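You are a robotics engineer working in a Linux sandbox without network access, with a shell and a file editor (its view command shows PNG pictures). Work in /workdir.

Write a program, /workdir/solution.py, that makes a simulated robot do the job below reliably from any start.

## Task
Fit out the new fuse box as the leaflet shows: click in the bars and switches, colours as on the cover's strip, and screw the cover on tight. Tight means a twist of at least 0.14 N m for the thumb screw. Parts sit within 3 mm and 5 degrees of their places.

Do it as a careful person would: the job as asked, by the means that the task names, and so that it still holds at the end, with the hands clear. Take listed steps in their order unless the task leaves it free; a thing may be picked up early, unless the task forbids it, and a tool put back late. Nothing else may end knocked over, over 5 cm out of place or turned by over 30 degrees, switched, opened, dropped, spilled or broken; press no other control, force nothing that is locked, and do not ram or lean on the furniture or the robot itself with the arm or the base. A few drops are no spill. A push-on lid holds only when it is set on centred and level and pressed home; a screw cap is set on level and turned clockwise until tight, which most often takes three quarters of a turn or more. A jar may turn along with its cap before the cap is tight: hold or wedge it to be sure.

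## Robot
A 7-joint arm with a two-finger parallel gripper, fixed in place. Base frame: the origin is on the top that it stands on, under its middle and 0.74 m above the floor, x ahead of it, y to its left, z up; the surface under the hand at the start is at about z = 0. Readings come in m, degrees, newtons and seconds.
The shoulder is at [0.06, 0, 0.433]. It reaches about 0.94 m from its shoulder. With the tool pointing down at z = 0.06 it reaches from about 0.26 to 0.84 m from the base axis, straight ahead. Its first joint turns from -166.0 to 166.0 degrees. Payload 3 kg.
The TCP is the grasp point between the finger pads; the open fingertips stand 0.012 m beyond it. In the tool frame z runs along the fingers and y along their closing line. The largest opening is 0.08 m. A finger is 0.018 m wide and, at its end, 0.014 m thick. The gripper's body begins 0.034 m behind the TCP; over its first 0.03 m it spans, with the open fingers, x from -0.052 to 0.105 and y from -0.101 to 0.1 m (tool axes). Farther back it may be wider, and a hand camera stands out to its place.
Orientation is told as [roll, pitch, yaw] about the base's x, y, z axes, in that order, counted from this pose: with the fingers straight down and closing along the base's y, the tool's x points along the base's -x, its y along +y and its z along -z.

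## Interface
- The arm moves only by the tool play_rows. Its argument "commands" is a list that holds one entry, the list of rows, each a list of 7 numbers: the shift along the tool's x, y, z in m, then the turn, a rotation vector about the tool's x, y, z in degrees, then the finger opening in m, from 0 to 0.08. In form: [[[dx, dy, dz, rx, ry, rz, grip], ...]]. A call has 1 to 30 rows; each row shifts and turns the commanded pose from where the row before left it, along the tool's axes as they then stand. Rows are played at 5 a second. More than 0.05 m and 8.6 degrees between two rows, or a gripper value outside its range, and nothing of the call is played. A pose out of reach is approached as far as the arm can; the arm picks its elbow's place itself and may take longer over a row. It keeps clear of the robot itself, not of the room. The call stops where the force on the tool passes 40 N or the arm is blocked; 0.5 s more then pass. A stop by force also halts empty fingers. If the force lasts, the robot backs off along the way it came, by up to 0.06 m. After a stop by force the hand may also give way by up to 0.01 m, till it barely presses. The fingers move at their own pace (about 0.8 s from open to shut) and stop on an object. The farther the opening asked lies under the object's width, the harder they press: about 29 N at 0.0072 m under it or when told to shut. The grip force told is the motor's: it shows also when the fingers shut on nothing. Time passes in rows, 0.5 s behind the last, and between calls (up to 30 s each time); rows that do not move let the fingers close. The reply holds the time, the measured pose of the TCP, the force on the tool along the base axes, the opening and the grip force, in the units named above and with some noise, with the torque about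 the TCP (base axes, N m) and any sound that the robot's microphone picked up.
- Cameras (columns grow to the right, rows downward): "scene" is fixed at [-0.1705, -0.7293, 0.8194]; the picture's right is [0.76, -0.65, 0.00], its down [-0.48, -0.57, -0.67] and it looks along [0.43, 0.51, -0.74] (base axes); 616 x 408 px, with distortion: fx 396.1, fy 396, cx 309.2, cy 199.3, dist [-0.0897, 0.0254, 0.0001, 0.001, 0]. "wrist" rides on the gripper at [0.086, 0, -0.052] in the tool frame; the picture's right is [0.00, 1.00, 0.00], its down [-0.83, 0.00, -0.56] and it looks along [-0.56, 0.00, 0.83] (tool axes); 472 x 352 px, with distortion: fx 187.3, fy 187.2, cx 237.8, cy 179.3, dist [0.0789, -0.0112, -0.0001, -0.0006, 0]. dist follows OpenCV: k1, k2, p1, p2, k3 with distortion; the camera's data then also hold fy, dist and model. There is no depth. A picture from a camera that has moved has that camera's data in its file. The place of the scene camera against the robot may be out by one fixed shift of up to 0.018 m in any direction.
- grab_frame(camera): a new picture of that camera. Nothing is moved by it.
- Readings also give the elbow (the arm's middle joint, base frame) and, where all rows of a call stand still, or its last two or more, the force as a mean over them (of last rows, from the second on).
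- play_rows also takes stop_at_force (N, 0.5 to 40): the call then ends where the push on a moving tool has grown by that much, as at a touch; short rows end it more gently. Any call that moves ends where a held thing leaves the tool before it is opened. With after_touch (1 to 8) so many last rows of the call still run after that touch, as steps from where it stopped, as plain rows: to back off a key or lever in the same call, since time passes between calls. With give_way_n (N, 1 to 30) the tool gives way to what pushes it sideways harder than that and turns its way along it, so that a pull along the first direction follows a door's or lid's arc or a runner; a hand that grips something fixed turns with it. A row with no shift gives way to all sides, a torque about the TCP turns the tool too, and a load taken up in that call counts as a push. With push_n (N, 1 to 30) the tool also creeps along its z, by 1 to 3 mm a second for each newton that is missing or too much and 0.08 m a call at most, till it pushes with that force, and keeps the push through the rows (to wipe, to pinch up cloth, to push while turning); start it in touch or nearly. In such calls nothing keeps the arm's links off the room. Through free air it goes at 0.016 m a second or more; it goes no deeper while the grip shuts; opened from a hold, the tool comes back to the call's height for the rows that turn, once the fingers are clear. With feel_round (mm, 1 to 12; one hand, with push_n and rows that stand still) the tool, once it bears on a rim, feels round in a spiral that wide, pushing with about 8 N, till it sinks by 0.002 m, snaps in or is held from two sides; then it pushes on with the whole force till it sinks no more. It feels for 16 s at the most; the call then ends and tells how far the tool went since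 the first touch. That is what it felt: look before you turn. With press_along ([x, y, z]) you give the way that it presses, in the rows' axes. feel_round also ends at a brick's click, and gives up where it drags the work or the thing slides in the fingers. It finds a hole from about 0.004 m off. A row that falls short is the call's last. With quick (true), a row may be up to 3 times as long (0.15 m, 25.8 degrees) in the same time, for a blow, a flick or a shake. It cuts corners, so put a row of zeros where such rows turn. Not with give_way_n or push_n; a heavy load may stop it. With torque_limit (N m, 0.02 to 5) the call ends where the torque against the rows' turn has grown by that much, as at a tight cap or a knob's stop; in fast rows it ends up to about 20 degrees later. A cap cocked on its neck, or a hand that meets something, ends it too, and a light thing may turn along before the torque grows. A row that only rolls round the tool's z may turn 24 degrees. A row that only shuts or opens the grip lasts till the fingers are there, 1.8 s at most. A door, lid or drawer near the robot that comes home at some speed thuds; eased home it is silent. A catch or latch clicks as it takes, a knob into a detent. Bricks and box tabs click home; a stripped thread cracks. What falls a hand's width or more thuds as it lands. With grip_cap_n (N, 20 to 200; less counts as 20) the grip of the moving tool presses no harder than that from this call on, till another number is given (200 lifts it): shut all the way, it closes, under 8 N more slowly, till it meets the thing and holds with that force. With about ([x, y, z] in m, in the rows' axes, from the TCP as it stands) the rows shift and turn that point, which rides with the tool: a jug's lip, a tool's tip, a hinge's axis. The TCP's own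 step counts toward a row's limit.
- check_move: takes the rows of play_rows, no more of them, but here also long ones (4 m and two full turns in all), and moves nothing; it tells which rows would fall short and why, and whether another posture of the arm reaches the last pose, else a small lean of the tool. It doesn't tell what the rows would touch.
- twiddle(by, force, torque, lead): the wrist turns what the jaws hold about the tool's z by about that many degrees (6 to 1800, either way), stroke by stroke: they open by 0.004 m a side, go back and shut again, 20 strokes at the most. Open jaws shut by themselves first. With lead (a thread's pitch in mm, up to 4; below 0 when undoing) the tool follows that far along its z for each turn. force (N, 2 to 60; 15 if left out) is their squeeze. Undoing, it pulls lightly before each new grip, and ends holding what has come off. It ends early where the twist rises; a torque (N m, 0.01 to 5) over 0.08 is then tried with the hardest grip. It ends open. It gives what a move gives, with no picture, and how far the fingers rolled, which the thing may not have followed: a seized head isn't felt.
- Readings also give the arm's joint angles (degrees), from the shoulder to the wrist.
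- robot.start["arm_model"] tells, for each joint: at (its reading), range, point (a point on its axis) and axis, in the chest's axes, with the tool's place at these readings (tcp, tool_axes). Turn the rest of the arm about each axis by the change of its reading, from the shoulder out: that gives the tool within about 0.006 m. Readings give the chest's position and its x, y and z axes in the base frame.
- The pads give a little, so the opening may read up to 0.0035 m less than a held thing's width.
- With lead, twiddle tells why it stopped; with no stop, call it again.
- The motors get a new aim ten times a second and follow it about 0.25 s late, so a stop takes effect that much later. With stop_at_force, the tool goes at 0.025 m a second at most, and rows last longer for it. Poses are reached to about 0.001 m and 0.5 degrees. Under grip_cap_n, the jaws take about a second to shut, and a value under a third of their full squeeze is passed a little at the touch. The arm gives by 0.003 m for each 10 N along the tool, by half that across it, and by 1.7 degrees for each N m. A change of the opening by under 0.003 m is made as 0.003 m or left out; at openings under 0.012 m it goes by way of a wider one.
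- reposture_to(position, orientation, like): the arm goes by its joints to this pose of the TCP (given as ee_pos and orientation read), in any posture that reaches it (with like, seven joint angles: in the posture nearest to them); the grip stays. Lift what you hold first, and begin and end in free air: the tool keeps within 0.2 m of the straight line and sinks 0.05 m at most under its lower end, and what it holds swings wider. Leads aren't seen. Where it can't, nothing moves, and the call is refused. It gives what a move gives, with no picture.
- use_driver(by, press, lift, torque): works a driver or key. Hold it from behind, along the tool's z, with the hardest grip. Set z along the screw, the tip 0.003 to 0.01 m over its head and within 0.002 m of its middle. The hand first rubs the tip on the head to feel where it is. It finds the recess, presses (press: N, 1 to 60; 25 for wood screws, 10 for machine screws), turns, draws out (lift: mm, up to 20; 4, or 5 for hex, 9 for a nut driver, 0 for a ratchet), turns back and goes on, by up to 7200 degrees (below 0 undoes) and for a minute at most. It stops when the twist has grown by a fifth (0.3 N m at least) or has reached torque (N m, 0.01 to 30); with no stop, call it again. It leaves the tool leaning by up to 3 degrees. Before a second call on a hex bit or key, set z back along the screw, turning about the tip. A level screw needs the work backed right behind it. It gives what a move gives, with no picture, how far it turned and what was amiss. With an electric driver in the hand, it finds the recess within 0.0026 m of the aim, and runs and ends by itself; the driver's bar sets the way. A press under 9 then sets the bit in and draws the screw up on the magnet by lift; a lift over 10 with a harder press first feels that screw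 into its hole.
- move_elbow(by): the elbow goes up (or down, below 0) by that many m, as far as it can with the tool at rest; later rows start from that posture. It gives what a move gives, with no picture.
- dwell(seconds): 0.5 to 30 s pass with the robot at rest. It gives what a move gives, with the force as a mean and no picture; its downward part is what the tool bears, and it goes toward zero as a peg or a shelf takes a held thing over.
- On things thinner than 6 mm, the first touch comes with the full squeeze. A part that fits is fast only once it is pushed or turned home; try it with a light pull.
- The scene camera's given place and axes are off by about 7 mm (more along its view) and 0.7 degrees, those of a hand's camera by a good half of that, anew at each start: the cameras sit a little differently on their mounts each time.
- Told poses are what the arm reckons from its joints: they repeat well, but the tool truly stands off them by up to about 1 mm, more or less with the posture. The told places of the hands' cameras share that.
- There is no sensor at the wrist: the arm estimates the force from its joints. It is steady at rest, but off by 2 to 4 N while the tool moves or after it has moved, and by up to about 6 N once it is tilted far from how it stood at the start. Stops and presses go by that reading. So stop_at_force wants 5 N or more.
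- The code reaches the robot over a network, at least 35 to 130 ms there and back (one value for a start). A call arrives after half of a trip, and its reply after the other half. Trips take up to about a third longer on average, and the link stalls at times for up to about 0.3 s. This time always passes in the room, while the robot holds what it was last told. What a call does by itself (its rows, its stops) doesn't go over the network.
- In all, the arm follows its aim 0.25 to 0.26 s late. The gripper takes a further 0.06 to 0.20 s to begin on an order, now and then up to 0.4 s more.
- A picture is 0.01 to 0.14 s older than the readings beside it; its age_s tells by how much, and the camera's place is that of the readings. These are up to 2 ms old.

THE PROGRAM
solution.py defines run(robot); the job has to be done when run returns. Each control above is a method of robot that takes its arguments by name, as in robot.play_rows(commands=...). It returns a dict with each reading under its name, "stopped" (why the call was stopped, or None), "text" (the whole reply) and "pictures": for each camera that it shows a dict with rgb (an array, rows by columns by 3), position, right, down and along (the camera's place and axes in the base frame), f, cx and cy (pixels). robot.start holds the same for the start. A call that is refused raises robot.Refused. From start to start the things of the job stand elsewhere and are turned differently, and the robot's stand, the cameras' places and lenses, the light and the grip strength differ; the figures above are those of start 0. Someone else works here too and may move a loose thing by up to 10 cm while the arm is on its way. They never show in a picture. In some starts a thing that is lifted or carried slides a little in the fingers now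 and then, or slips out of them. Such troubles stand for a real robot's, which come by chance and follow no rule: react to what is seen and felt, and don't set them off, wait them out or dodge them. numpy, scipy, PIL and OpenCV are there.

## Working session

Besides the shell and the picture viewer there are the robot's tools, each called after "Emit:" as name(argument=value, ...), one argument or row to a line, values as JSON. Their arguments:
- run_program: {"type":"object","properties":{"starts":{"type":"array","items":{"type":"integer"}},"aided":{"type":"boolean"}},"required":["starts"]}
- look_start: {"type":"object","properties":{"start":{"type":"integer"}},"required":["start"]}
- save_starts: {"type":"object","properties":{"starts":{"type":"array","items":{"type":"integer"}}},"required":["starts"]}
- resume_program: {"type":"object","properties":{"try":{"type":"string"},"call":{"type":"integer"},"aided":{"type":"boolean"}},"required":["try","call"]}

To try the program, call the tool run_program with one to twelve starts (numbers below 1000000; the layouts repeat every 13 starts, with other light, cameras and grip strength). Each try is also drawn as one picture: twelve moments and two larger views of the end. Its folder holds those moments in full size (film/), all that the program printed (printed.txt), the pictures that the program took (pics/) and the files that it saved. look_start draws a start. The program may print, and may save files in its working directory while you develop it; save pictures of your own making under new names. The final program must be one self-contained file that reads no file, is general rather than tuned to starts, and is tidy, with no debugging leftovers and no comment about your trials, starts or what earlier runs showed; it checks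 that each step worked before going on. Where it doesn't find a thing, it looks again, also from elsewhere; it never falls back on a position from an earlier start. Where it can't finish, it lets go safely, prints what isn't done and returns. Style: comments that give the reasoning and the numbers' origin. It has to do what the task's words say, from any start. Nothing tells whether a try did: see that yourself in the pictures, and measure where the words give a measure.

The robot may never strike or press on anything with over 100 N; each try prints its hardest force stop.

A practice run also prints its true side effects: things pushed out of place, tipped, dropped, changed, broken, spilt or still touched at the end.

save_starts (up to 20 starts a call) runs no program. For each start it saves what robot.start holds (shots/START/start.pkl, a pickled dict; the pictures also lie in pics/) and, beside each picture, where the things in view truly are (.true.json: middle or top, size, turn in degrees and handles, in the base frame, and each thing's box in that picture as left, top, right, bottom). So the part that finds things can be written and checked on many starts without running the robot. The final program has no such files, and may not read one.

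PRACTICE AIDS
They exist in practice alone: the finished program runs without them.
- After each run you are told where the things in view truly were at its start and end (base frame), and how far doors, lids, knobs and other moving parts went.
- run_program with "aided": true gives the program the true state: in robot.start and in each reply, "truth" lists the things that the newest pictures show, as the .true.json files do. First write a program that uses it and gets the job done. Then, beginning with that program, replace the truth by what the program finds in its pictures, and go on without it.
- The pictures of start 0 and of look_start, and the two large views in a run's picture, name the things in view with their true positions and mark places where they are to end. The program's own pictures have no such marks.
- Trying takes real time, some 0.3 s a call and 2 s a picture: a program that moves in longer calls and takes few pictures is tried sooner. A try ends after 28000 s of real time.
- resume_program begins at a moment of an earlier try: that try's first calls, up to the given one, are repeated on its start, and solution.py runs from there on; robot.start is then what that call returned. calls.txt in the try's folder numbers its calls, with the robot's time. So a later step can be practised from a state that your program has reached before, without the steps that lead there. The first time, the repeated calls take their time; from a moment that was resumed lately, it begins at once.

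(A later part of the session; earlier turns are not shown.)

```bash
cd /workdir; wc -l src/*; cat src/d_arm.py
```

```text
   73 src/a_geom.py
  239 src/b_shapes.py
  339 src/c_vision.py
  146 src/d_arm.py
  187 src/e_bench.py
  275 src/f_plan.py
  293 src/g_hands.py
  306 src/h_job.py
 1858 total
# ------------------------------------------------------------------ the arm

FINGERS_DOWN = turn(y=180)
SHOULDER = np.array([60.0, 0.0, 433.0])


class Trouble(Exception):
    """A step did not work as planned."""


def tool_pose(x, y, z, yaw, lean=0.0):
    """Fingers down, turned by yaw; a lean above 0 swings the camera's side of the hand up."""
    return upright(x, y, yaw, z) @ turn(y=lean) @ FINGERS_DOWN


def to_polar(pose):
    """A tool pose as seen from the first joint: azimuth, radius, height, tilt (2 numbers), spin.

    The spin is about the last joint's angle, negated, which runs from -119 to 209 degrees."""
    x, y, z = pose[:3, 3] - SHOULDER * (1, 1, 0)
    azimuth = math.degrees(math.atan2(y, x))
    local = turn(z=-azimuth) @ pose @ FINGERS_DOWN
    axis = np.cross((0, 0, 1), local[:3, 2])
    tilt = unit(axis) * math.degrees(math.atan2(np.linalg.norm(axis), local[2, 2]))
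    return np.array([azimuth, math.hypot(x, y), z, tilt[0], tilt[1], wrap(yaw_of(turn(*-tilt) @ local), 45)])


def from_polar(polar):
    azimuth, radius, z, tilt_x, tilt_y, spin = polar
    return (shift(*SHOULDER[:2]) @ turn(z=azimuth) @ shift(radius, 0, z) @ turn(tilt_x, tilt_y)
            @ turn(z=spin) @ FINGERS_DOWN)


def ease(pose):
    """How far inside the arm's reach a tool pose lies (about mm; below 0: outside).

    In the arm's model the wrist's centre lies 207 behind the TCP and 88 to the shoulder's side,
    and the elbow's range keeps it between 170 and 712 from the shoulder."""
    wrist = carry(pose, (0, 0, -206.8)) - SHOULDER
    along = wrist @ pose[:3, 2]
    span = math.hypot(along, math.sqrt(max(wrist @ wrist - along ** 2, 0)) - 88.3)
    spin = to_polar(pose)[5]
    return min(span - 172, 2 * (710 - span), 2 * (spin + 105), 2 * (195 - spin))


def straight(start, goal, step=45.0):
    distance, angle = apart(start, goal)
    count = max(1, math.ceil(distance / step), math.ceil(angle / 8))
    return [blend(start, goal, k / count) for k in range(1, count + 1)]


def arc(start, goal):
    """Poses from start to goal round the first joint, within the limits of a row (50 mm, 8.6 degrees)."""
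    a, b = to_polar(start), to_polar(goal)
    for count in itertools.count(max(1, math.ceil(apart(start, goal)[1] / 8.3))):
        poses = [from_polar(a + (b - a) * k / count) for k in range(1, count)] + [goal]
        if (np.max([apart(p, q) for p, q in zip([start] + poses, poses)], 0) < (47, 8.3)).all():
            return poses


class Arm:
    """The robot's controls in terms of absolute tool poses in mm."""

    def __init__(self, robot):
        self.robot = robot
        self.read(robot.start)
        self.aim, self.grip = self.pose, self.width

    def read(self, reply):
        self.reply = reply
        self.pose = shift(*np.array(reply['ee_pos']) * 1000)
        self.pose[:3, :3] = Rotation.from_euler('xyz', reply['orientation'], degrees=True).as_matrix()
        self.pose = self.pose @ FINGERS_DOWN
        self.width = reply['width'] * 1000
        self.heard = str(reply.get('heard') or '')

    def rows(self, poses, start):
        steps = [twist(inverse(a) @ b) for a, b in zip([start] + poses, poses)]
        return [[*(float(v) for v in np.round(step[:3] / 1000, 6)),
                 *(float(v) for v in np.where(abs(step[3:]) > 1e-4, step[3:], 0)), self.grip / 1000] for step in steps]

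    def play(self, poses, **options):
        """Go through the poses; tells whether the last one was reached."""
        heard = ''
        for first in range(0, len(poses), 30):
            part = poses[first:first + 30]
            self.read(self.robot.play_rows(commands=[self.rows(part, self.aim)], **options))
            self.heard = heard = heard + self.heard
            distance, angle = apart(part[-1], self.pose)
            if self.reply['stopped'] or distance > 4 or angle > 3:
                self.aim = self.pose
                return False
            # Rows count from the commanded pose, on which the arm lands with some scatter,
            # so a reading corrects the reckoned aim only in part.
            self.aim = blend(part[-1], self.pose, .25)
        return True

    def can(self, poses):
        picked = poses[::-math.ceil(len(poses) / 30)][::-1]
        return 'fall short' not in self.robot.check_move(commands=[self.rows(picked, self.aim)])['text']

    def go(self, goal, step=45.0, **options):
        return self.play(straight(self.aim, goal, step), **options)

    def settle(self, goal):
        """The arm lands some 0.3 mm off, differently each time; go again until it is nearer than that."""
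        for _ in range(4):
            if np.linalg.norm((self.pose - goal)[:2, 3]) < .3:
                break
            self.go(goal)

    def press(self, force, rows=8, **options):
        """Creep straight down until the tool pushes with this force."""
        down = [float(v) for v in -self.aim[2, :3].round(4)]
        self.play([self.aim] * rows, push_n=force, press_along=down, **options)
        self.aim = self.pose

    @property
    def twisted(self):
        """How far the upper arm and the forearm are rolled; with the elbow on top, neither is."""
        return max(abs(self.reply['joint angles'][k]) for k in (2, 4))

    def untwist(self, pose):
        """Go to a pose by the joints, into the posture with the elbow on top."""
        azimuth, *_, spin = to_polar(pose)
        angles = Rotation.from_matrix((pose @ FINGERS_DOWN)[:3, :3]).as_euler('xyz', degrees=True)
        self.read(self.robot.reposture_to(position=[float(v) for v in pose[:3, 3] / 1000], orientation=[float(v) for v in angles],
                                          like=[float(azimuth), -10, 0, 145, 0, 45, -float(spin)]))
        self.aim = self.pose

    def spin(self, angle, strokes):
        """Turn a knob clockwise: shut, roll, open and roll back, so many times."""
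        def rows(opening, roll):
            return [[0, 0, 0, 0, 0, step, opening / 1000] for step in (0, *[roll / 3] * 3, 0)]
        self.read(self.robot.play_rows(commands=[(rows(12, angle) + rows(self.grip, -angle)) * strokes]))
        self.aim = self.pose

    def twiddle(self, **options):
        self.read(self.robot.twiddle(**options))
        self.aim, self.grip = self.pose, self.width

    def open(self, opening):
        self.grip = float(opening)
        self.play([self.aim])
```

```bash
cd /workdir; cat src/f_plan.py
```

```text
# ------------------------------------------------------------------ planning

# The tool's pose in the thing's frame, the thing's width there, and the opening to come with.
# A light part turns square to the jaws as they shut, so they may come askew: by so much, in the tool's frame.
Grip = collections.namedtuple('Grip', 'pose width opening skew', defaults=[np.eye(4)])
# The toggles of fitted switches and the stand's plate reach up to 100.
CLEAR_Z = 108.0
BARS = ('neutral bar', 'earth bar')

# How each part is held to be fitted: TCP, width, and the opening at which it is let go in the box.
# A switch is held by its nose, a little to its free side, so that the fingers pass the last one's nose.
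# The busbar's body lies too near the rail for a finger, so it is held by its middle pin.
FITTING = {**dict.fromkeys((NARROW, WIDE), ((-2.5, 0, 58), 45, 54)), **dict.fromkeys(BARS, ((0, 0, 24), 12, 15)),
           'busbar': ((0, 0, 29), 1.2, 5), 'cover': ((0, HANDLE_Y, 47), 10, 15), SCREW: ((0, 0, 32), 21.4, 28)}
# All pairs of faces by which a thing can be moved: their middle, the axis that they face along, their distance.
PINCHES = {
    **{name: [(0, 0, 56, 'y', 45), (0, 33, 22, 'z', 44)] + [(0, y, z, 'x', width) for y, z in ((0, 50), (0, 30), (-25, 28), (25, 28))]
       for name, width in ((NARROW, 17.7), (WIDE, 35.7))},
    **dict.fromkeys(BARS, [pinch for x in (0, -32, 32) for pinch in ((x, 0, 10, 'y', 12), (x, 0, 14.5, 'z', 29))] + [(0, 0, 33, 'x', 74)]),
    'busbar': [pinch for x in (0, -36, 36, -72, 72) for pinch in ((x, 0, 10, 'y', 12), (x, 0, 11.5, 'z', 23))]
    + [(x, 0, 23, 'y', 1.2) for x in range(-54, 55, MODULE)],
    SCREW: [(0, 0, 24, 'y', 21.4), (0, 0, 6, 'y', 5)],
    'cover': [(x, HANDLE_Y, 43, 'y', 10) for x in (0, -35, 35)] + [(x, 54.2, 28, 'y', 61.6) for x in (0, -70, 70)]
    + [(x, y, 28, 'x', 41) for x in (-129.5, 129.5) for y in (-11, 11)],
    'box': [(x, y, 38, 'y', 3) for x in range(-120, 121, 30) for y in (-83.5, 83.5)]
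    + [(x, 0, 69, axis, 15.6) for x in (-POST_X, POST_X) for axis in 'xy']}
# How a part can come to rest, besides standing.
TUMBLES = {**dict.fromkeys((NARROW, WIDE, *BAR_SEATS), [turn(y=90), turn(y=-90), turn(x=90), turn(x=-90)]),
           SCREW: [turn(y=66), turn(y=90), turn(y=180)]}


def hand(tool, opening):
    return [Thing('fingers', finger_shape(round(opening)), tool), Thing('palm', PALM, tool)]


def fitting_grips(thing):
    if thing.name == SCREW and thing.pose[2, 2] < .9:
        # A fallen screw is taken with the hand leaning over its knob; it goes in with a lean of up to 47 degrees.
        return list(backed_off(thing, [grip for grip in pinches(thing, 52) if grip.pose[2, 2] < -.68 and grip.width > 20]))
    point, width, least = FITTING[thing.name]
    return [Grip(tool_pose(*point, yaw), width, opening) for yaw in range(0, 360, 30 if thing.name == SCREW else 180)
            for opening in (width + 16, least)]


def pinches(thing, steepest=35):
    """All grips from above, leaning about the closing line by up to so many degrees."""
    closing = dict(x=turn(z=90), y=np.eye(4), z=turn(x=90))
    grips = [Grip(shift(*point) @ closing[axis] @ turn(y=lean) @ FINGERS_DOWN @ turn(z=flip), width, min(width + 14, 80))
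             for *point, axis, width in PINCHES[thing.name] for lean in range(-180, 180, 5) for flip in (0, 180)]
    return [grip for grip in grips if -(thing.pose @ grip.pose)[2, 2] > math.cos(math.radians(steepest))
            and abs((thing.pose @ grip.pose)[2, 1]) < .45]


def skewed(thing, grips):
    """The grips with the jaws turned 20 degrees about the vertical, or tipped by 12."""
    for grip in grips:
        up = (thing.pose @ grip.pose)[2, :3]
        for skew in (20 * up, -20 * up, *np.cross((12 * up, -12 * up), (0, 1, 0))):
            yield grip._replace(skew=turn(*skew), opening=min(grip.opening + 8, 80))


def backed_off(thing, grips, *postures):
    """The grips, each moved along the fingers, or up, as far as the thing itself and the table require."""
    for grip in grips:
        down = -(thing.pose @ grip.pose)[2, :3]
        for back, up in ((0, 0), (4, 0), (0, 4), (8, 0), (0, 8), (12, 0), (0, 11)):
            offset = shift(*-down * up) @ shift(z=-back)
            tools = [thing.pose @ grip.pose @ grip.skew @ offset] + [one.pose @ grip.pose @ offset for one in postures]
            if all(lowest(hand(tool, grip.opening)) > 1.5 for tool in tools) and room(hand(tools[0], grip.opening), [thing], 3) > 1.5:
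                yield grip._replace(pose=grip.pose @ offset, skew=inverse(offset) @ grip.skew @ offset)
                break


def raised(tool, opening, load=None):
    """The tool's pose lifted until hand and load (given in the tool's frame) clear all that lies on the bench."""
    parts = hand(tool, opening) + ([load.at(tool @ load.pose)] if load else [])
    return shift(z=max(0, CLEAR_Z - lowest(parts))) @ tool


def above(thing, tool, opening):
    """The same for the empty hand over a thing that may stand taller."""
    return shift(z=max(0, thing.bounds[1][2] + 8 - CLEAR_Z)) @ raised(tool, opening)


def leeway(thing, grip, others, lifted=True):
    """With how much to spare (about mm, up to 20) the hand gets down to this grip and up again."""
    tool, load = thing.pose @ grip.pose @ grip.skew, thing.at(inverse(grip.pose)) if lifted else None
    top = raised(tool, grip.opening, load)
    spare = min(ease(tool), ease(top), 20)
    if spare > 0:
        fingers, palm = hand(tool, grip.opening)
        # The arm keeps its hand some 25 mm from its own stand.
        spare = min(spare, 4 * room([fingers], others, 5), 10 * lowest([fingers, palm]), 2 * (room([palm], others, 12) - 2),
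                    gap(palm, STAND, 45) - 25)
    if spare > 0 and lifted:
        overhanging = [other for other in others if other.name in ('stand', 'leaflet')]
        spare = min(spare, 2 * room([thing.at(shift(z=z) @ thing.pose) for z in (0, 50, 100)], overhanging, 12) - 4)
    return spare


def seat_leeway(thing, grip, seat, tall):
    """The same at the thing's seat; a screw may go in at any turn."""
    turns = (yaw_of(grip.pose @ FINGERS_DOWN) + flip for flip in (0, 180)) if thing.name == SCREW else (0,)
    return max(leeway(thing.at(seat @ turn(z=-yaw)), grip, tall) for yaw in turns)


def direct_grips(thing, seat, others, tall):
    """The grips that both take a part from where it lies and fit it, the roomiest first, each with its leeway."""
    rated = [(leeway(thing, grip, others), grip) for grip in fitting_grips(thing) if thing.pose[2, 2] > .96 or thing.name == SCREW]
    rated = [(min(spare, 10 + seat_leeway(thing, grip, seat, tall)), grip) for spare, grip in rated if spare > 3]
    return sorted((pair for pair in rated if pair[0] > 3), key=lambda pair: -pair[0] - ease(thing.pose @ pair[1].pose) / 1000
                  - pair[1].opening / 10)


def route(start, goal, opening, load, tall):
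    """Poses from start up, across and down to goal, clear of the stand and the leaflet; None if there are none."""
    first, last = raised(start, opening, load), raised(goal, opening, load)
    ends = to_polar(first), to_polar(last)
    least_ease = min(0, ease(first) - 1)

    def clear(tool):
        parts = hand(tool, opening) + ([load.at(tool @ load.pose)] if load else [])
        return ease(tool) > least_ease and lowest(parts) > CLEAR_Z - 4 and room(parts, tall, 6) > 4

    # Near the base the wrist is almost straight, so that a spin would roll the forearm; it is made farther out.
    inner = 420 if abs(ends[0][5] - ends[1][5]) > 25 else 0
    for rise, radii in itertools.product((0, 50, 130, 200), ((inner, 720), (420, 420), (360, 360), (300, 300))):
        out, over = (from_polar([end[0], np.clip(end[1], *radii), max(first[2, 3], last[2, 3]) + rise, *end[3:]]) for end in ends)
        across = arc(first, out) + arc(out, over) + arc(over, last)
        if all(map(clear, across)):
            # Repeated poses keep the lagging arm from cutting the corners.
            return straight(start, first) + [first] + across + [last] + straight(last, goal)
    return None


def resting(model, tumble):
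    """The model tumbled over, with its middle above the origin and its lowest point on the table."""
    tumbled = model.at(tumble)
    return model.at(shift(*-tumbled.middle[:2], -tumbled.bounds[0][2]) @ tumble)


def settled(thing):
    """The thing as it would come to rest from its present slant."""
    up = thing.pose[2, :3]
    rest = max([np.eye(4), *TUMBLES.get(thing.name, ())], key=lambda tumble: tumble[2, :3] @ up)
    return resting(thing, turn(z=yaw_of(thing.pose @ inverse(rest))) @ rest)


def free_spots(posture, near, yaws, others, table):
    """A resting thing moved to places on the table with room round it, the nearest first."""
    points = square_grid(near, 22, 30, 0).reshape(-1, 3)[:, :2]
    for point in points[np.argsort(np.linalg.norm(points - near[:2], axis=1))]:
        if 330 < np.linalg.norm(point - SHOULDER[:2]) < 720:
            for yaw in yaws:
                placed = posture.at(upright(*point, yaw) @ posture.pose)
                if table.bears(placed) and room([placed], others, 16) > 15:
                    yield placed


def carrying_grips(thing, posture, others, askew=False):
    """Grips that take a part from where it lies and can leave it in this posture, the best first."""
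    def lean(grip):
        return max((one.pose @ grip.pose)[2, 2] for one in (thing, posture))

    def awkwardness(spare, grip):
        # A part held far from its middle tends to swing.
        return 40 * lean(grip) - spare + np.linalg.norm(grip.pose[:3, 3] - thing.shape.middle) / 5

    grips = [grip for grip in pinches(thing, 52) if lean(grip) < -.6]
    rated = [(leeway(thing, grip, others), grip) for grip in backed_off(thing, skewed(thing, grips) if askew else grips, posture)]
    return [grip for spare, grip in sorted(rated, key=lambda pair: awkwardness(*pair)) if spare > 2]


def carries(thing, seat, others, keep_out, table, tall):
    """Ways to carry a part to a free spot from which it can be fitted: grips, and the part as set down.

    The hand can roll a fallen part by a quarter turn, and only about its closing line. Where that doesn't
    stand it up, it is first rolled on to another face or, failing that, moved to where it can be rolled."""
    def fits(placed):
        return any(spare > 14 for spare, _ in direct_grips(placed, seat, later, tall))

    def rolls(placed, postures):
        return any(ease(placed.pose @ grip.pose) > 80 for posture in postures for grip in carrying_grips(placed, posture, others))

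    later, standing = others + list(keep_out), thing.at(np.eye(4))
    aims, yaws = [(standing, fits)], (0, 30, -30, 60, -60, 90)
    if thing.name == SCREW:
        aims, yaws = [(resting(thing, tumble), fits) for tumble in TUMBLES[SCREW][:2]], range(0, 360, 45)
        # From its head the hand can't roll a screw on to its side, but past the point where it topples.
        aims.append((resting(thing, turn(y=115)), lambda placed: thing.pose[2, 2] < -.9))
    elif thing.pose[2, 2] < .9:
        rests = [resting(thing, tumble) for tumble in TUMBLES[thing.name] if tumble[2, :3] @ thing.pose[2, :3] < .9]
        aims += [(rest, lambda placed: rolls(placed, [standing])) for rest in rests]
        aims.append((resting(thing, thing.pose), lambda placed: rolls(placed, [standing, *rests])))
        yaws += (180, 135, -135, -90)
    for askew, (posture, suits) in itertools.product((False, True), aims):
        grips = carrying_grips(thing, posture, others, askew)[:12]
        spots = free_spots(posture, thing.middle, yaw_of(seat) + np.array(yaws), later, table)
        ways = (([grip for grip in grips if leeway(placed, grip._replace(skew=np.eye(4)), others) > 5], placed)
                for placed in itertools.islice(spots, 1500 if grips else 0))
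        # A few ways, not next in line, in case the arm refuses the first.
        yield from itertools.islice((way for way in ways if way[0] and suits(way[1])), 0, 15, 7)


def sweep(thing, legs):
    """The thing at steps along a slide."""
    ends = np.cumsum(legs, 0)
    return [thing.at(shift(*end - leg * share) @ thing.pose) for leg, end in zip(legs, ends) for share in (.75, .5, .25, 0)]


def drag_grips(thing, leg, others):
    """Grips to slide a thing by. A pull through its middle, from the leading side, doesn't turn it."""
    def awkwardness(grip):
        tool = thing.pose @ grip.pose
        lever = tool[:3, 3] - thing.middle
        return abs(np.cross(lever, unit(leg))[2]) - .3 * lever @ unit(leg) + 100 * (1 + tool[2, 2]) - min(ease(tool), 60) / 4

    for grip in backed_off(thing, sorted(pinches(thing), key=awkwardness)):
        if all(leeway(moved, grip, others, False) > 2 for moved in (thing, *sweep(thing, [leg])[::-2])):
            yield grip


def slides(thing, merit, fixed, loose, table):
    """Ways to slide a large thing over the table, the best first: one or two legs, and the parts in their way."""
    step = 20 * thing.pose[:3, :2] * [[1], [1], [0]]
    # Keep 25 mm from what has to stay and 12 mm from other parts, or at least come no nearer.
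    margins = {other: min(25 if other in fixed else 12, gap(thing, other) - 1) for other in fixed + loose}

    @functools.cache
    def meets(cell):
        moved = thing.at(shift(*step @ cell) @ thing.pose)
        return {other for other, margin in margins.items() if gap(moved, other, margin + 1) < margin}

    ways = []
    for goal in itertools.product(range(-11, 12), repeat=2):
        moved = thing.at(shift(*step @ goal) @ thing.pose)
        if table.bears(moved) and meets(goal).isdisjoint(fixed) and (worth := merit(moved.pose)) > 0:
            for via in {(0, 0), (goal[0], 0), (0, goal[1])}:
                cells = np.r_[np.linspace((0, 0), via, 12), np.linspace(via, goal, 12)].round().astype(int)
                met = set().union(*(meets(tuple(cell)) for cell in cells))
                legs = [step @ leg for leg in (via, np.subtract(goal, via)) if np.any(leg)]
                if legs and met.isdisjoint(fixed):
                    bother = sum(6 if other.name in (NARROW, WIDE) else 2 for other in met)
                    ways.append((worth - bother - sum(2 + .03 * np.linalg.norm(leg) for leg in legs), legs, met))
    for _, legs, met in sorted(ways, key=lambda way: -way[0])[:25]:
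        starts = [thing, sweep(thing, legs)[3]]
        if all(next(drag_grips(start, leg, [o for o in fixed + loose if o not in met]), None) for start, leg in zip(starts, legs)):
            yield legs, sorted(met, key=lambda other: -other.shape.radius)


def bar_seat(name):
    return shift(*BAR_SEATS[name][:2], FLOOR)


# The places in the box that bound all the work on it.
KEY_SEATS = [*((name, bar_seat(name)) for name in BAR_SEATS), *((NARROW, shift(x, 0, ON_RAIL)) for x in (0, -99, 99)),
             ('cover', shift(z=RIM)), *((SCREW, shift(x, 0, POST_TOP)) for x in (-POST_X, POST_X))]


def usual_seat(thing):
    return next(seat for name, seat in KEY_SEATS if name == thing.name.replace(WIDE, NARROW))


def box_merit(pose, tall):
    """How well the arm reaches all over a box at this pose, from the height of travel as well."""
    worst = 25
    for name, seat in KEY_SEATS:
        point, _, opening = FITTING[name]
        tool = max((pose @ seat @ tool_pose(*point, yaw) for yaw in (0, 180)), key=ease)
        worst = min(worst, ease(tool), ease(shift(z=CLEAR_Z - seat[2, 3]) @ tool))
        if worst > 0:
            worst = min(worst, 4 * (room(hand(tool, opening), tall, 14) - 4))
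    return worst
```

```bash
cd /workdir; cat src/g_hands.py
```

```text
# ------------------------------------------------------------------ looking, gripping, moving

# How far a held thing may be off in the fingers. The pads set it square; as a rule it keeps the height
# and the slant that it stood with, but it can slide down, or swing about their line.
STEADY, SLID, SWUNG = (1.5, 1, .1, .1, .05, .5), (1.5, 1, 2.5, .1, .05, .5), (1.5, 1, 2.5, .1, 2, .5)


class Worker:
    """The arm, its camera and what they know of the bench."""

    def __init__(self, robot):
        self.arm, self.bench, self.table = Arm(robot), Bench(), None
        self.eye = Eye(inverse(self.arm.pose) @ camera_pose(robot.start['pictures']['wrist']))
        # The thing in the fingers, and how it is held.
        self.held = self.grip = None

    # ---------------------------------------------------------- moving

    @property
    def load(self):
        return self.held.at(inverse(self.grip.pose)) if self.held else None

    def check_hold(self):
        """Keep track of the held thing; the pads give by up to 3.5 mm, more means that it is gone."""
        if self.held:
            self.held.pose = self.arm.pose @ self.load.pose
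            if abs(self.arm.width - self.grip.width) > min(3.6, .6 * self.grip.width):
                thing, self.held = self.held, None
                thing.lost = True
                raise Trouble(f'the {thing.name} is not in the fingers')

    def move(self, goal, step=45.0, **options):
        reached = self.arm.go(goal, step, **options)
        self.check_hold()
        return reached

    def feel_to(self, goal):
        """Go slowly and stop at a touch; the force reading is up to 4 N off while the arm moves."""
        return self.move(goal, 4.0, stop_at_force=9)

    def route(self, goal, opening):
        return route(self.arm.aim, goal, self.grip.width if self.held else opening, self.load,
                     [thing for thing in self.bench.tall if thing is not self.held])

    def untwist(self):
        """Leaning grips and work near the base leave the arm rolled. Undo that high over the leaflet."""
        polar = to_polar(self.arm.aim)
        polar[1:3] = 420, 400
        if poses := self.route(from_polar(polar), self.arm.width):
            self.arm.play(poses)
            with contextlib.suppress(self.arm.robot.Refused):
                self.arm.untwist(poses[-1])
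            self.check_hold()

    def travel(self, goal, opening=None, then=()):
        """Go to a pose over the top of everything. False, with no move, if that or what follows is out of reach."""
        arm = self.arm
        if arm.twisted > 50:
            self.untwist()
        poses = self.route(goal, opening)
        if poses and not arm.can(poses + list(then)) and arm.twisted > 15:
            self.untwist()
            poses = self.route(goal, opening)
        if not poses or not arm.can(poses + list(then)):
            return False
        if not self.held:
            arm.grip = float(opening)
        reached = arm.play(poses)
        self.check_hold()
        if not reached:
            raise Trouble('the arm was stopped on its way')
        return True

    def rise(self):
        top = raised(self.arm.aim, self.arm.width, self.load)
        self.move(top, 20.0)

    # ---------------------------------------------------------- looking

    def photo(self):
        arm = self.arm
        return Photo(arm.robot.grab_frame(camera='wrist')['pictures']['wrist'], self.eye, arm.pose[:3, 3], arm.width)

    def look_at(self, point, spin=0.0, distance=280.0):
        """A photo of a point from about this distance, or None."""
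        outward = unit((point - SHOULDER) * (1, 1, 0))
        tool = tool_pose(0, 0, 0, math.degrees(math.atan2(outward[1], outward[0])) + spin)
        # Aim with the upper half of the picture; the fingers hide some of the lower.
        ray = (tool @ self.eye.mount)[:3, :3] @ unit(np.array((0, -.15, 1)))
        tool[:3, 3] = point - distance * ray - carry(tool, self.eye.mount[:3, 3])
        for out, up in sorted(itertools.product(range(-300, 301, 30), (0, 60, 120)), key=lambda step: math.hypot(*step)):
            goal = shift(*outward[:2] * out, up) @ tool
            if ease(goal) > 35 and room(hand(goal, 0), self.bench.tall) > 25 and self.travel(goal, 0):
                return self.photo()
        return None

    def views(self, centre, reach, distance=280.0):
        """Photos that cover the table round centre, the nearest first, each with the point that it is aimed at."""
        points = square_grid(centre, 4, .75 * distance, 0).reshape(-1, 3)
        offsets = np.linalg.norm(points - points[len(points) // 2], axis=1)
        for count, index in enumerate(np.argsort(offsets, kind='stable')):
            point = points[index]
            wanted = not count or (self.table.bears(MODELS[SCREW].at(shift(*point))) if self.table else point[0] > -100)
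            if offsets[index] <= reach and wanted and 150 < np.linalg.norm((point - SHOULDER)[:2]) < 950:
                if photo := self.look_at(point, 90.0 * (count % 2), distance):
                    yield point, photo

    def survey(self):
        """Find the kit, and how the camera truly sits on the hand."""
        arm, bench, photos = self.arm, self.bench, []
        arm.grip = 0.0
        # Steep and slanting views in turn, all from higher than the leaflet stands.
        ring = [from_polar([azimuth, 380, 330, 0, 5, 0] if k % 2 else [azimuth, 420, 340, 0, 25, 0])
                for k, azimuth in enumerate(range(-70, 99, 21))]
        for pose in ring if to_polar(arm.pose)[0] < 14 else ring[::-1]:
            arm.play(arc(arm.aim, pose))
            photos.append(self.photo())
        bench.discover(['box'], photos)
        for point, photo in self.views((400, 0), 450, 480.0) if bench.missing(['box']) else ():
            photos.append(photo)
            bench.discover(['box'], photos[-3:], point, 300)
            if not bench.missing(['box']):
                break
        if bench.missing(['box']):
            raise Trouble('the box is nowhere to be seen')
        fit(bench.things, photos, [STAND], radii=(8, 5, 3, 2, 2, 2), calibrate=True)
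        self.eye.calibrated = True
        bench.discover(['cover'], photos, bench.box.middle, 480)
        # The leaflet leans behind the box. Anywhere else, the room's long edges could pass for it.
        behind = carry(bench.box.pose, (0, 260, 0))
        bench.discover(['leaflet'], photos, behind, 220)
        # Only views with the hand turned tell a shift of the camera from a shift of the box.
        for spin, distance in ((90, 230), (170, 280), (90, 300), (-70, 260)):
            if photo := self.look_at(bench.box.middle, spin, distance + 150 * bool(bench.missing(['leaflet']))):
                photos.append(photo)
                fit(bench.named('box', 'cover'), photos, bench.tall, radii=(9, 6, 4, 3, 2, 2), calibrate=True)
                bench.discover(['leaflet'], photos, behind, 220)
        for leaflet in bench.named('leaflet'):
            bench.refresh(leaflet, photos)
        names = [name for name in KIT if name != 'leaflet']
        bench.discover(names, photos, bench.box.middle, 620)
        self.confirm()
        self.table = Table(bench.things, photos)
        self.complete(names, photos)
        self.table = Table(bench.things, photos)
        bench.things += [MODELS[SCREW].at(rack.pose @ hole) for rack in bench.named(RACK) for hole in RACK_HOLES]

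    def confirm(self):
        """Clutter can pass for a part in one view, so a doubtful find has to show in another."""
        for thing in [thing for thing in self.bench.things if thing.doubtful]:
            photos = (self.look_at(thing.middle, spin, 240) for spin in (45, 135))
            thing.doubtful = False
            if not any(photo and self.bench.refresh(thing, [photo]) for photo in photos):
                self.bench.things.remove(thing)

    def complete(self, names, photos=None):
        """Look closer, all over the table, for the things of these kinds that are still missing."""
        bench, photos = self.bench, [] if photos is None else photos
        for point, photo in self.views(bench.box.middle, 650) if bench.missing(names) else ():
            photos.append(photo)
            bench.discover(names, photos[-1:] + photos[-3:-1], point, 190)
            self.confirm()
            if not bench.missing(names):
                break

    def find_again(self, thing):
        """Search for a thing that is not where it was: round its old place first, then ever farther.

        Returns the photo that shows it."""
        bench, old = self.bench, thing.middle * (1, 1, 0)
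        tumbles, thing.lost = [np.eye(4), *TUMBLES.get(thing.name, ())], True
        if thing.name == SCREW:
            # A screw stands only in its rack, which may have been moved with it.
            tumbles, rack = tumbles[1:], bench.named(RACK)[0]
            photo = self.find_again(rack)
            for hole in RACK_HOLES:
                thing.pose = rack.pose @ hole
                if room([thing], bench.but(rack), 1) > 0 and bench.refresh(thing, [photo]):
                    thing.lost = False
                    return photo
        for point, photo in self.views(old, 650, 380.0 if thing.shape.radius > 120 else 280.0):
            found = [pair for tumble in tumbles for pair in candidates(resting(thing, tumble), [photo], bench.but(thing), point, 170, 3)]
            if found:
                thing.pose, thing.colours = max(found, key=lambda pair: pair[0])[1].pose, []
                thing.lost, thing.fresh = False, True
                bench.note_colour(thing, [photo])
                return photo
        raise Trouble(f'the {thing.name} is nowhere to be seen')

    def check_round(self, thing, photo):
        """Measure a thing and its neighbours anew; those that have gone are marked as lost."""
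        for other in [thing] + self.bench.but(thing, self.held, *self.bench.tall)[1:]:
            if other is thing or gap(other, thing, 121) < 120:
                seen = self.bench.refresh(other, [photo])
                other.lost = seen is False or (other is thing and not seen and not thing.fresh)

    # ---------------------------------------------------------- gripping

    def grasp(self, thing, grips, then=lambda grip: (), suits=lambda: True):
        """Take a thing by the first of the grips that the arm can do, with what is to follow. False if there is none."""
        arm = self.arm
        for grip in itertools.islice(grips, 8):
            tool = thing.pose @ grip.pose @ grip.skew
            if self.travel(above(thing, tool, grip.opening), grip.opening, [tool, *then(grip)]):
                break
        else:
            return False
        self.check_round(thing, self.photo())
        planned, tool, thing.fresh = tool, thing.pose @ grip.pose @ grip.skew, False
        if thing.lost or not suits() or max(apart(planned, tool)) > 12 or leeway(thing, grip, self.bench.but(thing), False) < 0:
            raise Trouble(f'the {thing.name} is not as it seemed')
        self.move(above(thing, tool, grip.opening))
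        if not self.feel_to(tool):
            raise Trouble(f'the fingers met something on the way down to the {thing.name}')
        arm.open(0)
        self.held, self.grip = thing, Grip(grip.pose @ inverse(tool) @ arm.pose, grip.width, grip.opening)
        self.check_hold()
        return True

    def measure_hold(self, photo):
        """See how the held thing really sits between the fingers."""
        def attempt(pose, slack, doubt=0.0):
            seen = self.held.at(photo.tool @ pose)
            (share,), _ = fit([seen], [photo], self.bench.but(self.held), slack, (8, 5, 3, 2, 2), frame=photo.tool)
            return share - doubt, inverse(photo.tool) @ seen.pose

        known = self.load.pose
        tries = [attempt(shift(z=slid) @ known, SLID, .01 * slid) for slid in (0, 4, 8)]
        tries += [attempt(turn(y=swung) @ known, SWUNG, .1) for swung in (6, -6)]
        if self.held.name in (NARROW, WIDE) and known[2, 2] < -.9:
            tries.append(attempt(known @ turn(z=180), SLID, .15))
        share, pose = max(tries, key=lambda one: one[0])
        if share > .4:
            # One photo tells the range only to 1 %, which would show as a sideways error, too.
            if abs(pose[2, 3] - known[2, 3]) < 2 and apart(pose, known)[1] < 3:
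                pose = attempt(known, STEADY)[1]
            self.held.pose, self.grip = photo.tool @ pose, self.grip._replace(pose=inverse(pose))

    def release(self, opening):
        thing, self.held = self.held, None
        self.arm.open(opening)
        self.move(above(thing, self.arm.aim, opening), 20.0)

    def put_down(self, placed):
        """Stand the held thing on the table as placed shows it. False if that is out of reach."""
        thing, tool = self.held, placed.pose @ self.grip.pose
        if not self.travel(raised(tool, self.grip.width, self.load), then=[tool]):
            return False
        self.measure_hold(self.photo())
        tool = placed.pose @ self.grip.pose
        self.move(raised(tool, self.grip.width, self.load))
        self.feel_to(shift(z=-1.5) @ tool)
        if thing.pose[2, 3] - placed.pose[2, 3] > 5:
            self.rise()
            raise Trouble(f'something is in the way of the {thing.name}')
        thing.pose = placed.pose
        self.release(self.grip.opening)
        return True

    def let_go(self):
        """Stand anything held on a free spot and lift the hand clear."""
        bench = self.bench
        if thing := self.held:
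            self.rise()
            others = bench.but(thing)
            spots = (placed for placed in free_spots(settled(thing), thing.middle, (0, 45, -45), others, self.table)
                     if leeway(placed, self.grip, others) > 5)
            if not any(self.put_down(placed) for placed in itertools.islice(spots, 10)):
                self.feel_to(shift(z=-lowest([thing]) - 1.5) @ self.arm.aim)
                self.release(self.grip.opening)
        else:
            self.rise()

    def set_aside(self, thing, seat, keep_out=()):
        """Carry a part to a free spot from which it can be fitted. False if there is no way."""
        for grips, placed in carries(thing, seat, self.bench.but(thing), keep_out, self.table, self.bench.tall):
            def then(grip):
                up, over = (raised(one.pose @ grip.pose, grip.width, thing.at(inverse(grip.pose))) for one in (thing, placed))
                return [up, *arc(up, over), placed.pose @ grip.pose]

            if self.grasp(thing, grips, then):
                return self.put_down(placed)
        return False

    def drag(self, thing, leg):
        """Slide a large thing over the table and see where it ends."""
        if not self.grasp(thing, drag_grips(thing, leg, self.bench.but(thing)), lambda grip: [shift(*leg) @ thing.pose @ grip.pose]):
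            raise Trouble(f'no grip on the {thing.name} is within reach')
        # The box takes some 13 N to move; twice that means it has met something.
        self.move(shift(*leg) @ self.arm.aim, 10.0, stop_at_force=30)
        self.release(self.grip.opening)
        self.find_again(thing)
```

```bash
cd /workdir; cat src/h_job.py
```

```text
# ------------------------------------------------------------------ the job

# Heights in the box: a screw's tip when it rests on the thread, and the TCP that holds its knob all the way down.
SCREW_REST, KNOB_Z = 68.5, 98.0
# The task asks for 0.14 N m; the rest is a margin for the arm's estimate.
TIGHT = .2, .16


class Job(Worker):
    """The leaflet's steps."""

    def __init__(self, robot):
        super().__init__(robot)
        self.slots, self.done, self.strokes = [], [], collections.Counter()

    def persist(self, action, tries=8):
        """Repeat an action until it reports success; each trouble leaves the hand empty and clear."""
        reason = 'it did not come out right'
        for _ in range(tries):
            try:
                self.let_go()
                for thing in self.bench.things:
                    if thing.lost:
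                        self.find_again(thing)
                if action():
                    return
            except Trouble as trouble:
                reason = str(trouble)
        raise Trouble(reason)

    def one(self, name):
        self.complete([name])
        if not self.bench.named(name):
            raise Trouble(f'the {name} is nowhere to be seen')
        return self.bench.named(name)[0]

    # ---------------------------------------------------------- getting ready

    def read_cover(self):
        cover = self.one('cover')
        # Two sides, since glare can wash the colours out.
        photos = [photo for spin in (0, 90) if (photo := self.look_at(carry(cover.pose, (0, STRIP_Y, COVER_TOP)), spin, 220))]
        cover.lost = not (photos and self.bench.refresh(cover, photos))
        self.slots = None if cover.lost else read_strip(cover, photos, self.bench.but(cover))
        return bool(self.slots)

    def make_way(self, thing, seat, keep_out=(), insist=True):
        """Move a part out of keep_out, to where it can be picked up for its seat."""
        bench = self.bench
        loose = [other for other in bench.named(*BAR_SEATS, NARROW, WIDE) if other is not thing and not other.lost]
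        fixed = bench.but(thing, *loose)
        if thing.name == 'cover':
            return self.shift_cover(thing, seat, keep_out, fixed, loose)
        if self.set_aside(thing, seat, keep_out):
            return None
        # A part that is hemmed in needs its neighbours moved first.
        for (grip, *_), _ in carries(thing, seat, fixed, keep_out, self.table, bench.tall) if insist else ():
            space = hand(thing.pose @ grip.pose @ grip.skew, grip.opening)
            for other in loose:
                if room(space, [other]) < 6:
                    self.make_way(other, bench.box.pose @ usual_seat(other), [*keep_out, *space], False)
            return self.make_way(thing, seat, keep_out, False)
        raise Trouble(f'there is no way to move the {thing.name} to a free spot')

    def shift_cover(self, cover, seat, keep_out, fixed, loose):
        """Slide the cover to where its handle is within reach; failing that, to where it can be carried off."""
        def merit(grips):
            def rate(pose):
                moved = cover.at(pose)
                return max(leeway(moved, grip, fixed) for grip in grips) if room([moved], keep_out, 16) > 15 else 0
            return rate

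        handles = [grip for grip in fitting_grips(cover) if seat_leeway(cover, grip, seat, self.bench.tall) > 0]
        sides = [grip for grip in pinches(cover, 3) if abs(grip.pose[0, 3]) < 100]
        if not (handles and self.slide(cover, merit(handles), fixed, loose, keep_out) or self.set_aside(cover, seat, keep_out)
                or self.slide(cover, merit(sides), fixed, loose, keep_out)):
            raise Trouble('there is no room to move the cover')

    def slide(self, thing, merit, fixed, loose, keep_out=()):
        for legs, in_the_way in slides(thing, merit, fixed, loose, self.table):
            path = sweep(thing, legs)
            goal = (path[-1] if thing.name == 'box' else keep_out[-1] if keep_out else self.bench.box).pose
            for other in in_the_way:
                if room([other], path, 13) < 12:
                    self.make_way(other, goal @ usual_seat(other), [*path, *keep_out])
            ends = thing.middle + np.cumsum(legs, 0)
            for end in ends:
                self.drag(thing, (end - thing.middle) * (1, 1, 0))
            return True
        return False

    def place_box(self):
        """Close to its base the arm can't hold its fingers straight down, so the box may have to be drawn out."""
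        bench = self.bench
        if box_merit(bench.box.pose, bench.tall) > 10:
            return True
        loose = bench.named(*BAR_SEATS, NARROW, WIDE, 'cover')
        if not self.slide(bench.box, lambda pose: box_merit(pose, bench.tall), bench.but(bench.box, *loose), loose):
            raise Trouble('there is no room to slide the box')
        return False

    # ---------------------------------------------------------- fitting

    def fetch(self, things, seat, suits=lambda thing: True):
        """Pick up the handiest of these parts. False if one had to be moved first."""
        bench = self.bench
        place = bench.box.pose @ seat
        model = MODELS[things[0].name]
        if max(seat_leeway(model, grip, place, bench.tall) for grip in fitting_grips(model)) < 0:
            self.place_box()
            return False
        options = [(direct_grips(thing, place, bench.but(thing), bench.tall), thing) for thing in things]
        grips, thing = max(options, key=lambda pair: (pair[0][0][0] if pair[0] else 0) - gap(pair[1], bench.box, 900) / 100)
        if self.grasp(thing, (grip for _, grip in grips), lambda grip: [raised(thing.pose @ grip.pose, grip.width, thing.at(inverse(grip.pose)))],
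                      lambda: suits(thing)):
            return True
        self.make_way(thing, place)
        return False

    def tool_for(self, seat, x=0.0, y=0.0, z=0.0):
        """The tool's pose that has the held part this far from its seat."""
        return self.bench.box.pose @ shift(x, y, z) @ seat @ self.grip.pose

    def measure(self):
        """Measure the held part and the box in one photo, so that the camera's own errors cancel."""
        photo, box = self.photo(), self.bench.box
        self.measure_hold(photo)
        if not self.bench.refresh(box, [photo]):
            box.lost = True
            self.rise()
            self.find_again(box)
            return False
        return True

    def bring(self, seat, x, z):
        """Carry the held part over the box and lower it to x and z from its seat."""
        def as_planned():
            return (self.measure() and apart(near, self.tool_for(seat, x, z=z))[1] < 12
                    and room(hand(self.tool_for(seat), self.grip.width), [self.bench.box], 1) > .3)

        for _ in range(4):
            near = self.tool_for(seat, x, z=z)
            if not self.travel(raised(near, self.grip.width, self.load), then=[self.tool_for(seat)]):
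                break
            if as_planned():
                near = self.tool_for(seat, x, z=z)
                self.move(raised(near, self.grip.width, self.load))
                if self.feel_to(near) and as_planned():
                    return
        raise Trouble(f'the {self.held.name} does not get to its place')

    def push_home(self, forces, **options):
        """Press with growing force until the part clicks."""
        for force in forces:
            self.arm.press(force, **options)
            options = {}
            if clicked := 'snap' in self.arm.heard:
                break
        self.arm.press(2, 3)
        self.check_hold()
        return clicked

    def leave(self, seat):
        thing = self.held
        self.bench.join(thing, seat)
        self.release(FITTING[thing.name][2])

    def fit_bar(self, name):
        seat = bar_seat(name)
        if not self.fetch([self.one(name)], seat):
            return False
        # The clips stand 6 mm over the floor and leave 0.6 mm all round.
        for _ in range(3):
            self.bring(seat, 0, 8)
            self.move(self.tool_for(seat, z=7))
            self.arm.settle(self.tool_for(seat, z=7))
            if self.push_home((8, 18, 26, 30), feel_round=2):
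                self.leave(seat)
                return True
        raise Trouble(f'the {name} does not click in')

    def switches_for(self, slot):
        """The loose switches of a slot's colour; all are matched to all open slots at once."""
        loose, slots = self.bench.named(NARROW, WIDE), [other for other in self.slots if other not in self.done]
        costs = [[hue_cost(thing.colours, colour) + 9 * ((thing.name == WIDE) != (modules == 2)) for colour, modules, _ in slots]
                 for thing in loose]
        return [loose[a] for a, b in zip(*linear_sum_assignment(np.reshape(costs, (-1, len(slots)))))
                if slots[b][0] == slot[0] and costs[a][b] < 9]

    def fit_switch(self, slot):
        colour, _, x = slot
        if not self.switches_for(slot):
            self.complete([NARROW, WIDE])
        if not self.switches_for(slot):
            raise Trouble(f'no {colour} switch is to be seen')
        seat = shift(x, 0, ON_RAIL)
        if not self.fetch(self.switches_for(slot), seat, lambda thing: thing in self.switches_for(slot)):
            return False
        # Each switch comes down 2 mm clear of the last and moves up to it just over the rail; the last one does so
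        # over the rail's end stop, which stands 18 mm above the seat. The row has 0.3 mm of play per switch.
        height = 22 if x < -90 else 9
        for extra in (.2, -.7, 1):
            self.bring(seat, -2, 23)
            self.feel_to(self.tool_for(seat, -2, z=height))
            self.move(self.tool_for(seat, extra, z=height), 1.0)
            self.feel_to(self.tool_for(seat, extra, z=7))
            if self.push_home((10, 18, 26, 30, 30)):
                self.leave(seat)
                self.done.append(slot)
                return True
        raise Trouble(f'the {colour} switch does not click in')

    def fit_cover(self):
        seat = shift(z=RIM)
        if not self.fetch([self.one('cover')], seat):
            return False
        # The window meets the switches' noses 16 mm over the seat, with 1 mm of play all round.
        self.bring(seat, 0, 21)
        for x, y in ((0, 0), (0, 1), (0, -1), (1, 0), (-1, 0)):
            self.move(self.tool_for(seat, x, y, 19))
            self.arm.settle(self.tool_for(seat, x, y, 19))
            self.feel_to(self.tool_for(seat, x, y, -1))
            if self.held.pose[2, 3] < RIM + 3:
                self.leave(seat)
                return True
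        raise Trouble('the cover does not go down')

    def screw_tool(self, x):
        """Where each stroke on a screw begins. The fingers clear the switches only within 30 degrees of the box's y axis."""
        box = self.bench.box.pose
        yaw = max((0, 180), key=lambda yaw: min(ease(box @ tool_pose(x, 0, z, yaw + end)) for end in (-30, 30) for z in (KNOB_Z, 150)))
        return box @ tool_pose(x, 0, KNOB_Z, yaw + 30)

    def fit_screw(self, x):
        bench, seat = self.bench, shift(x, 0, SCREW_REST)
        if not self.fetch(bench.named(SCREW), seat):
            return False

        def merit(seat):
            placed = self.held.at(bench.box.pose @ seat)
            return (min(leeway(placed, self.grip._replace(opening=FITTING[SCREW][2]), [bench.box, *bench.tall]), 10)
                    - abs(to_polar(self.tool_for(seat))[5] - to_polar(self.screw_tool(x))[5]) / 100)

        seat = max((seat @ turn(z=yaw) for yaw in range(0, 360, 15)), key=merit)
        for _ in range(3):
            self.bring(seat, 0, 15)
            self.move(self.tool_for(seat, z=13))
            self.arm.settle(self.tool_for(seat, z=13))
            self.arm.press(5, feel_round=3)
            self.check_hold()
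            # The tip goes 10 mm down through the cover before it meets the thread.
            if self.held.pose[2, 3] < SCREW_REST + 4:
                self.leave(seat)
                return True
        raise Trouble('the screw does not go into its hole')

    def tighten(self, x):
        arm, box = self.arm, self.bench.box
        if not self.travel(raised(self.screw_tool(x), 32), 32):
            raise Trouble('the screw is out of reach')
        box.lost = not self.bench.refresh(box, [self.photo()])
        if box.lost or not (self.move(raised(self.screw_tool(x), 32)) and self.feel_to(self.screw_tool(x))):
            return False
        # Six turns of 0.8 mm bring a screw home. Most of that needs no feel, and plain rows are quicker.
        while self.strokes[x] < 27:
            self.strokes[x] += 3
            arm.spin(60, 3)
            arm.go(self.screw_tool(x))
        tight = slipped = 0
        for _ in range(40):
            # The fingers slip at about 0.22 N m, weak ones sooner; then less is asked.
            arm.twiddle(by=60, force=40, torque=TIGHT[slipped > 1], lead=.8)
            if arm.width < 27:
                raise Trouble('the screw is not between the fingers')
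            reached = 'torque asked' in str(arm.reply['stopped'])
            tight, slipped = tight + reached, slipped + (not reached and arm.reply.get('strokes', 1) > 1)
            # The arm's estimate of the twist is rough, so it has to show twice.
            if tight > 1:
                return True
            arm.go(self.screw_tool(x))
        raise Trouble('the screw does not get tight')

    def steps(self):
        yield 'reading the cover', self.read_cover
        yield 'bringing the box within reach', self.place_box
        for name in BAR_SEATS:
            yield f'the {name}', functools.partial(self.fit_bar, name)
        # The leaflet has the wide switches first, then the row from their end on.
        for slot in sorted(self.slots, key=lambda slot: (-slot[1], -slot[2])):
            yield f'the {slot[0]} switch', functools.partial(self.fit_switch, slot)
        yield 'the cover', self.fit_cover
        for x in (-POST_X, POST_X):
            yield 'a thumb screw', functools.partial(self.fit_screw, x)
            yield 'tightening a thumb screw', functools.partial(self.tighten, x)


def run(robot):
    job, step = Job(robot), 'finding the kit'
    try:
        job.survey()
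        for step, action in job.steps():
            job.persist(action)
    except Trouble as trouble:
        print(f'Not done: {step} and all after it, because {trouble}.')
    with contextlib.suppress(Trouble):
        job.let_go()
```

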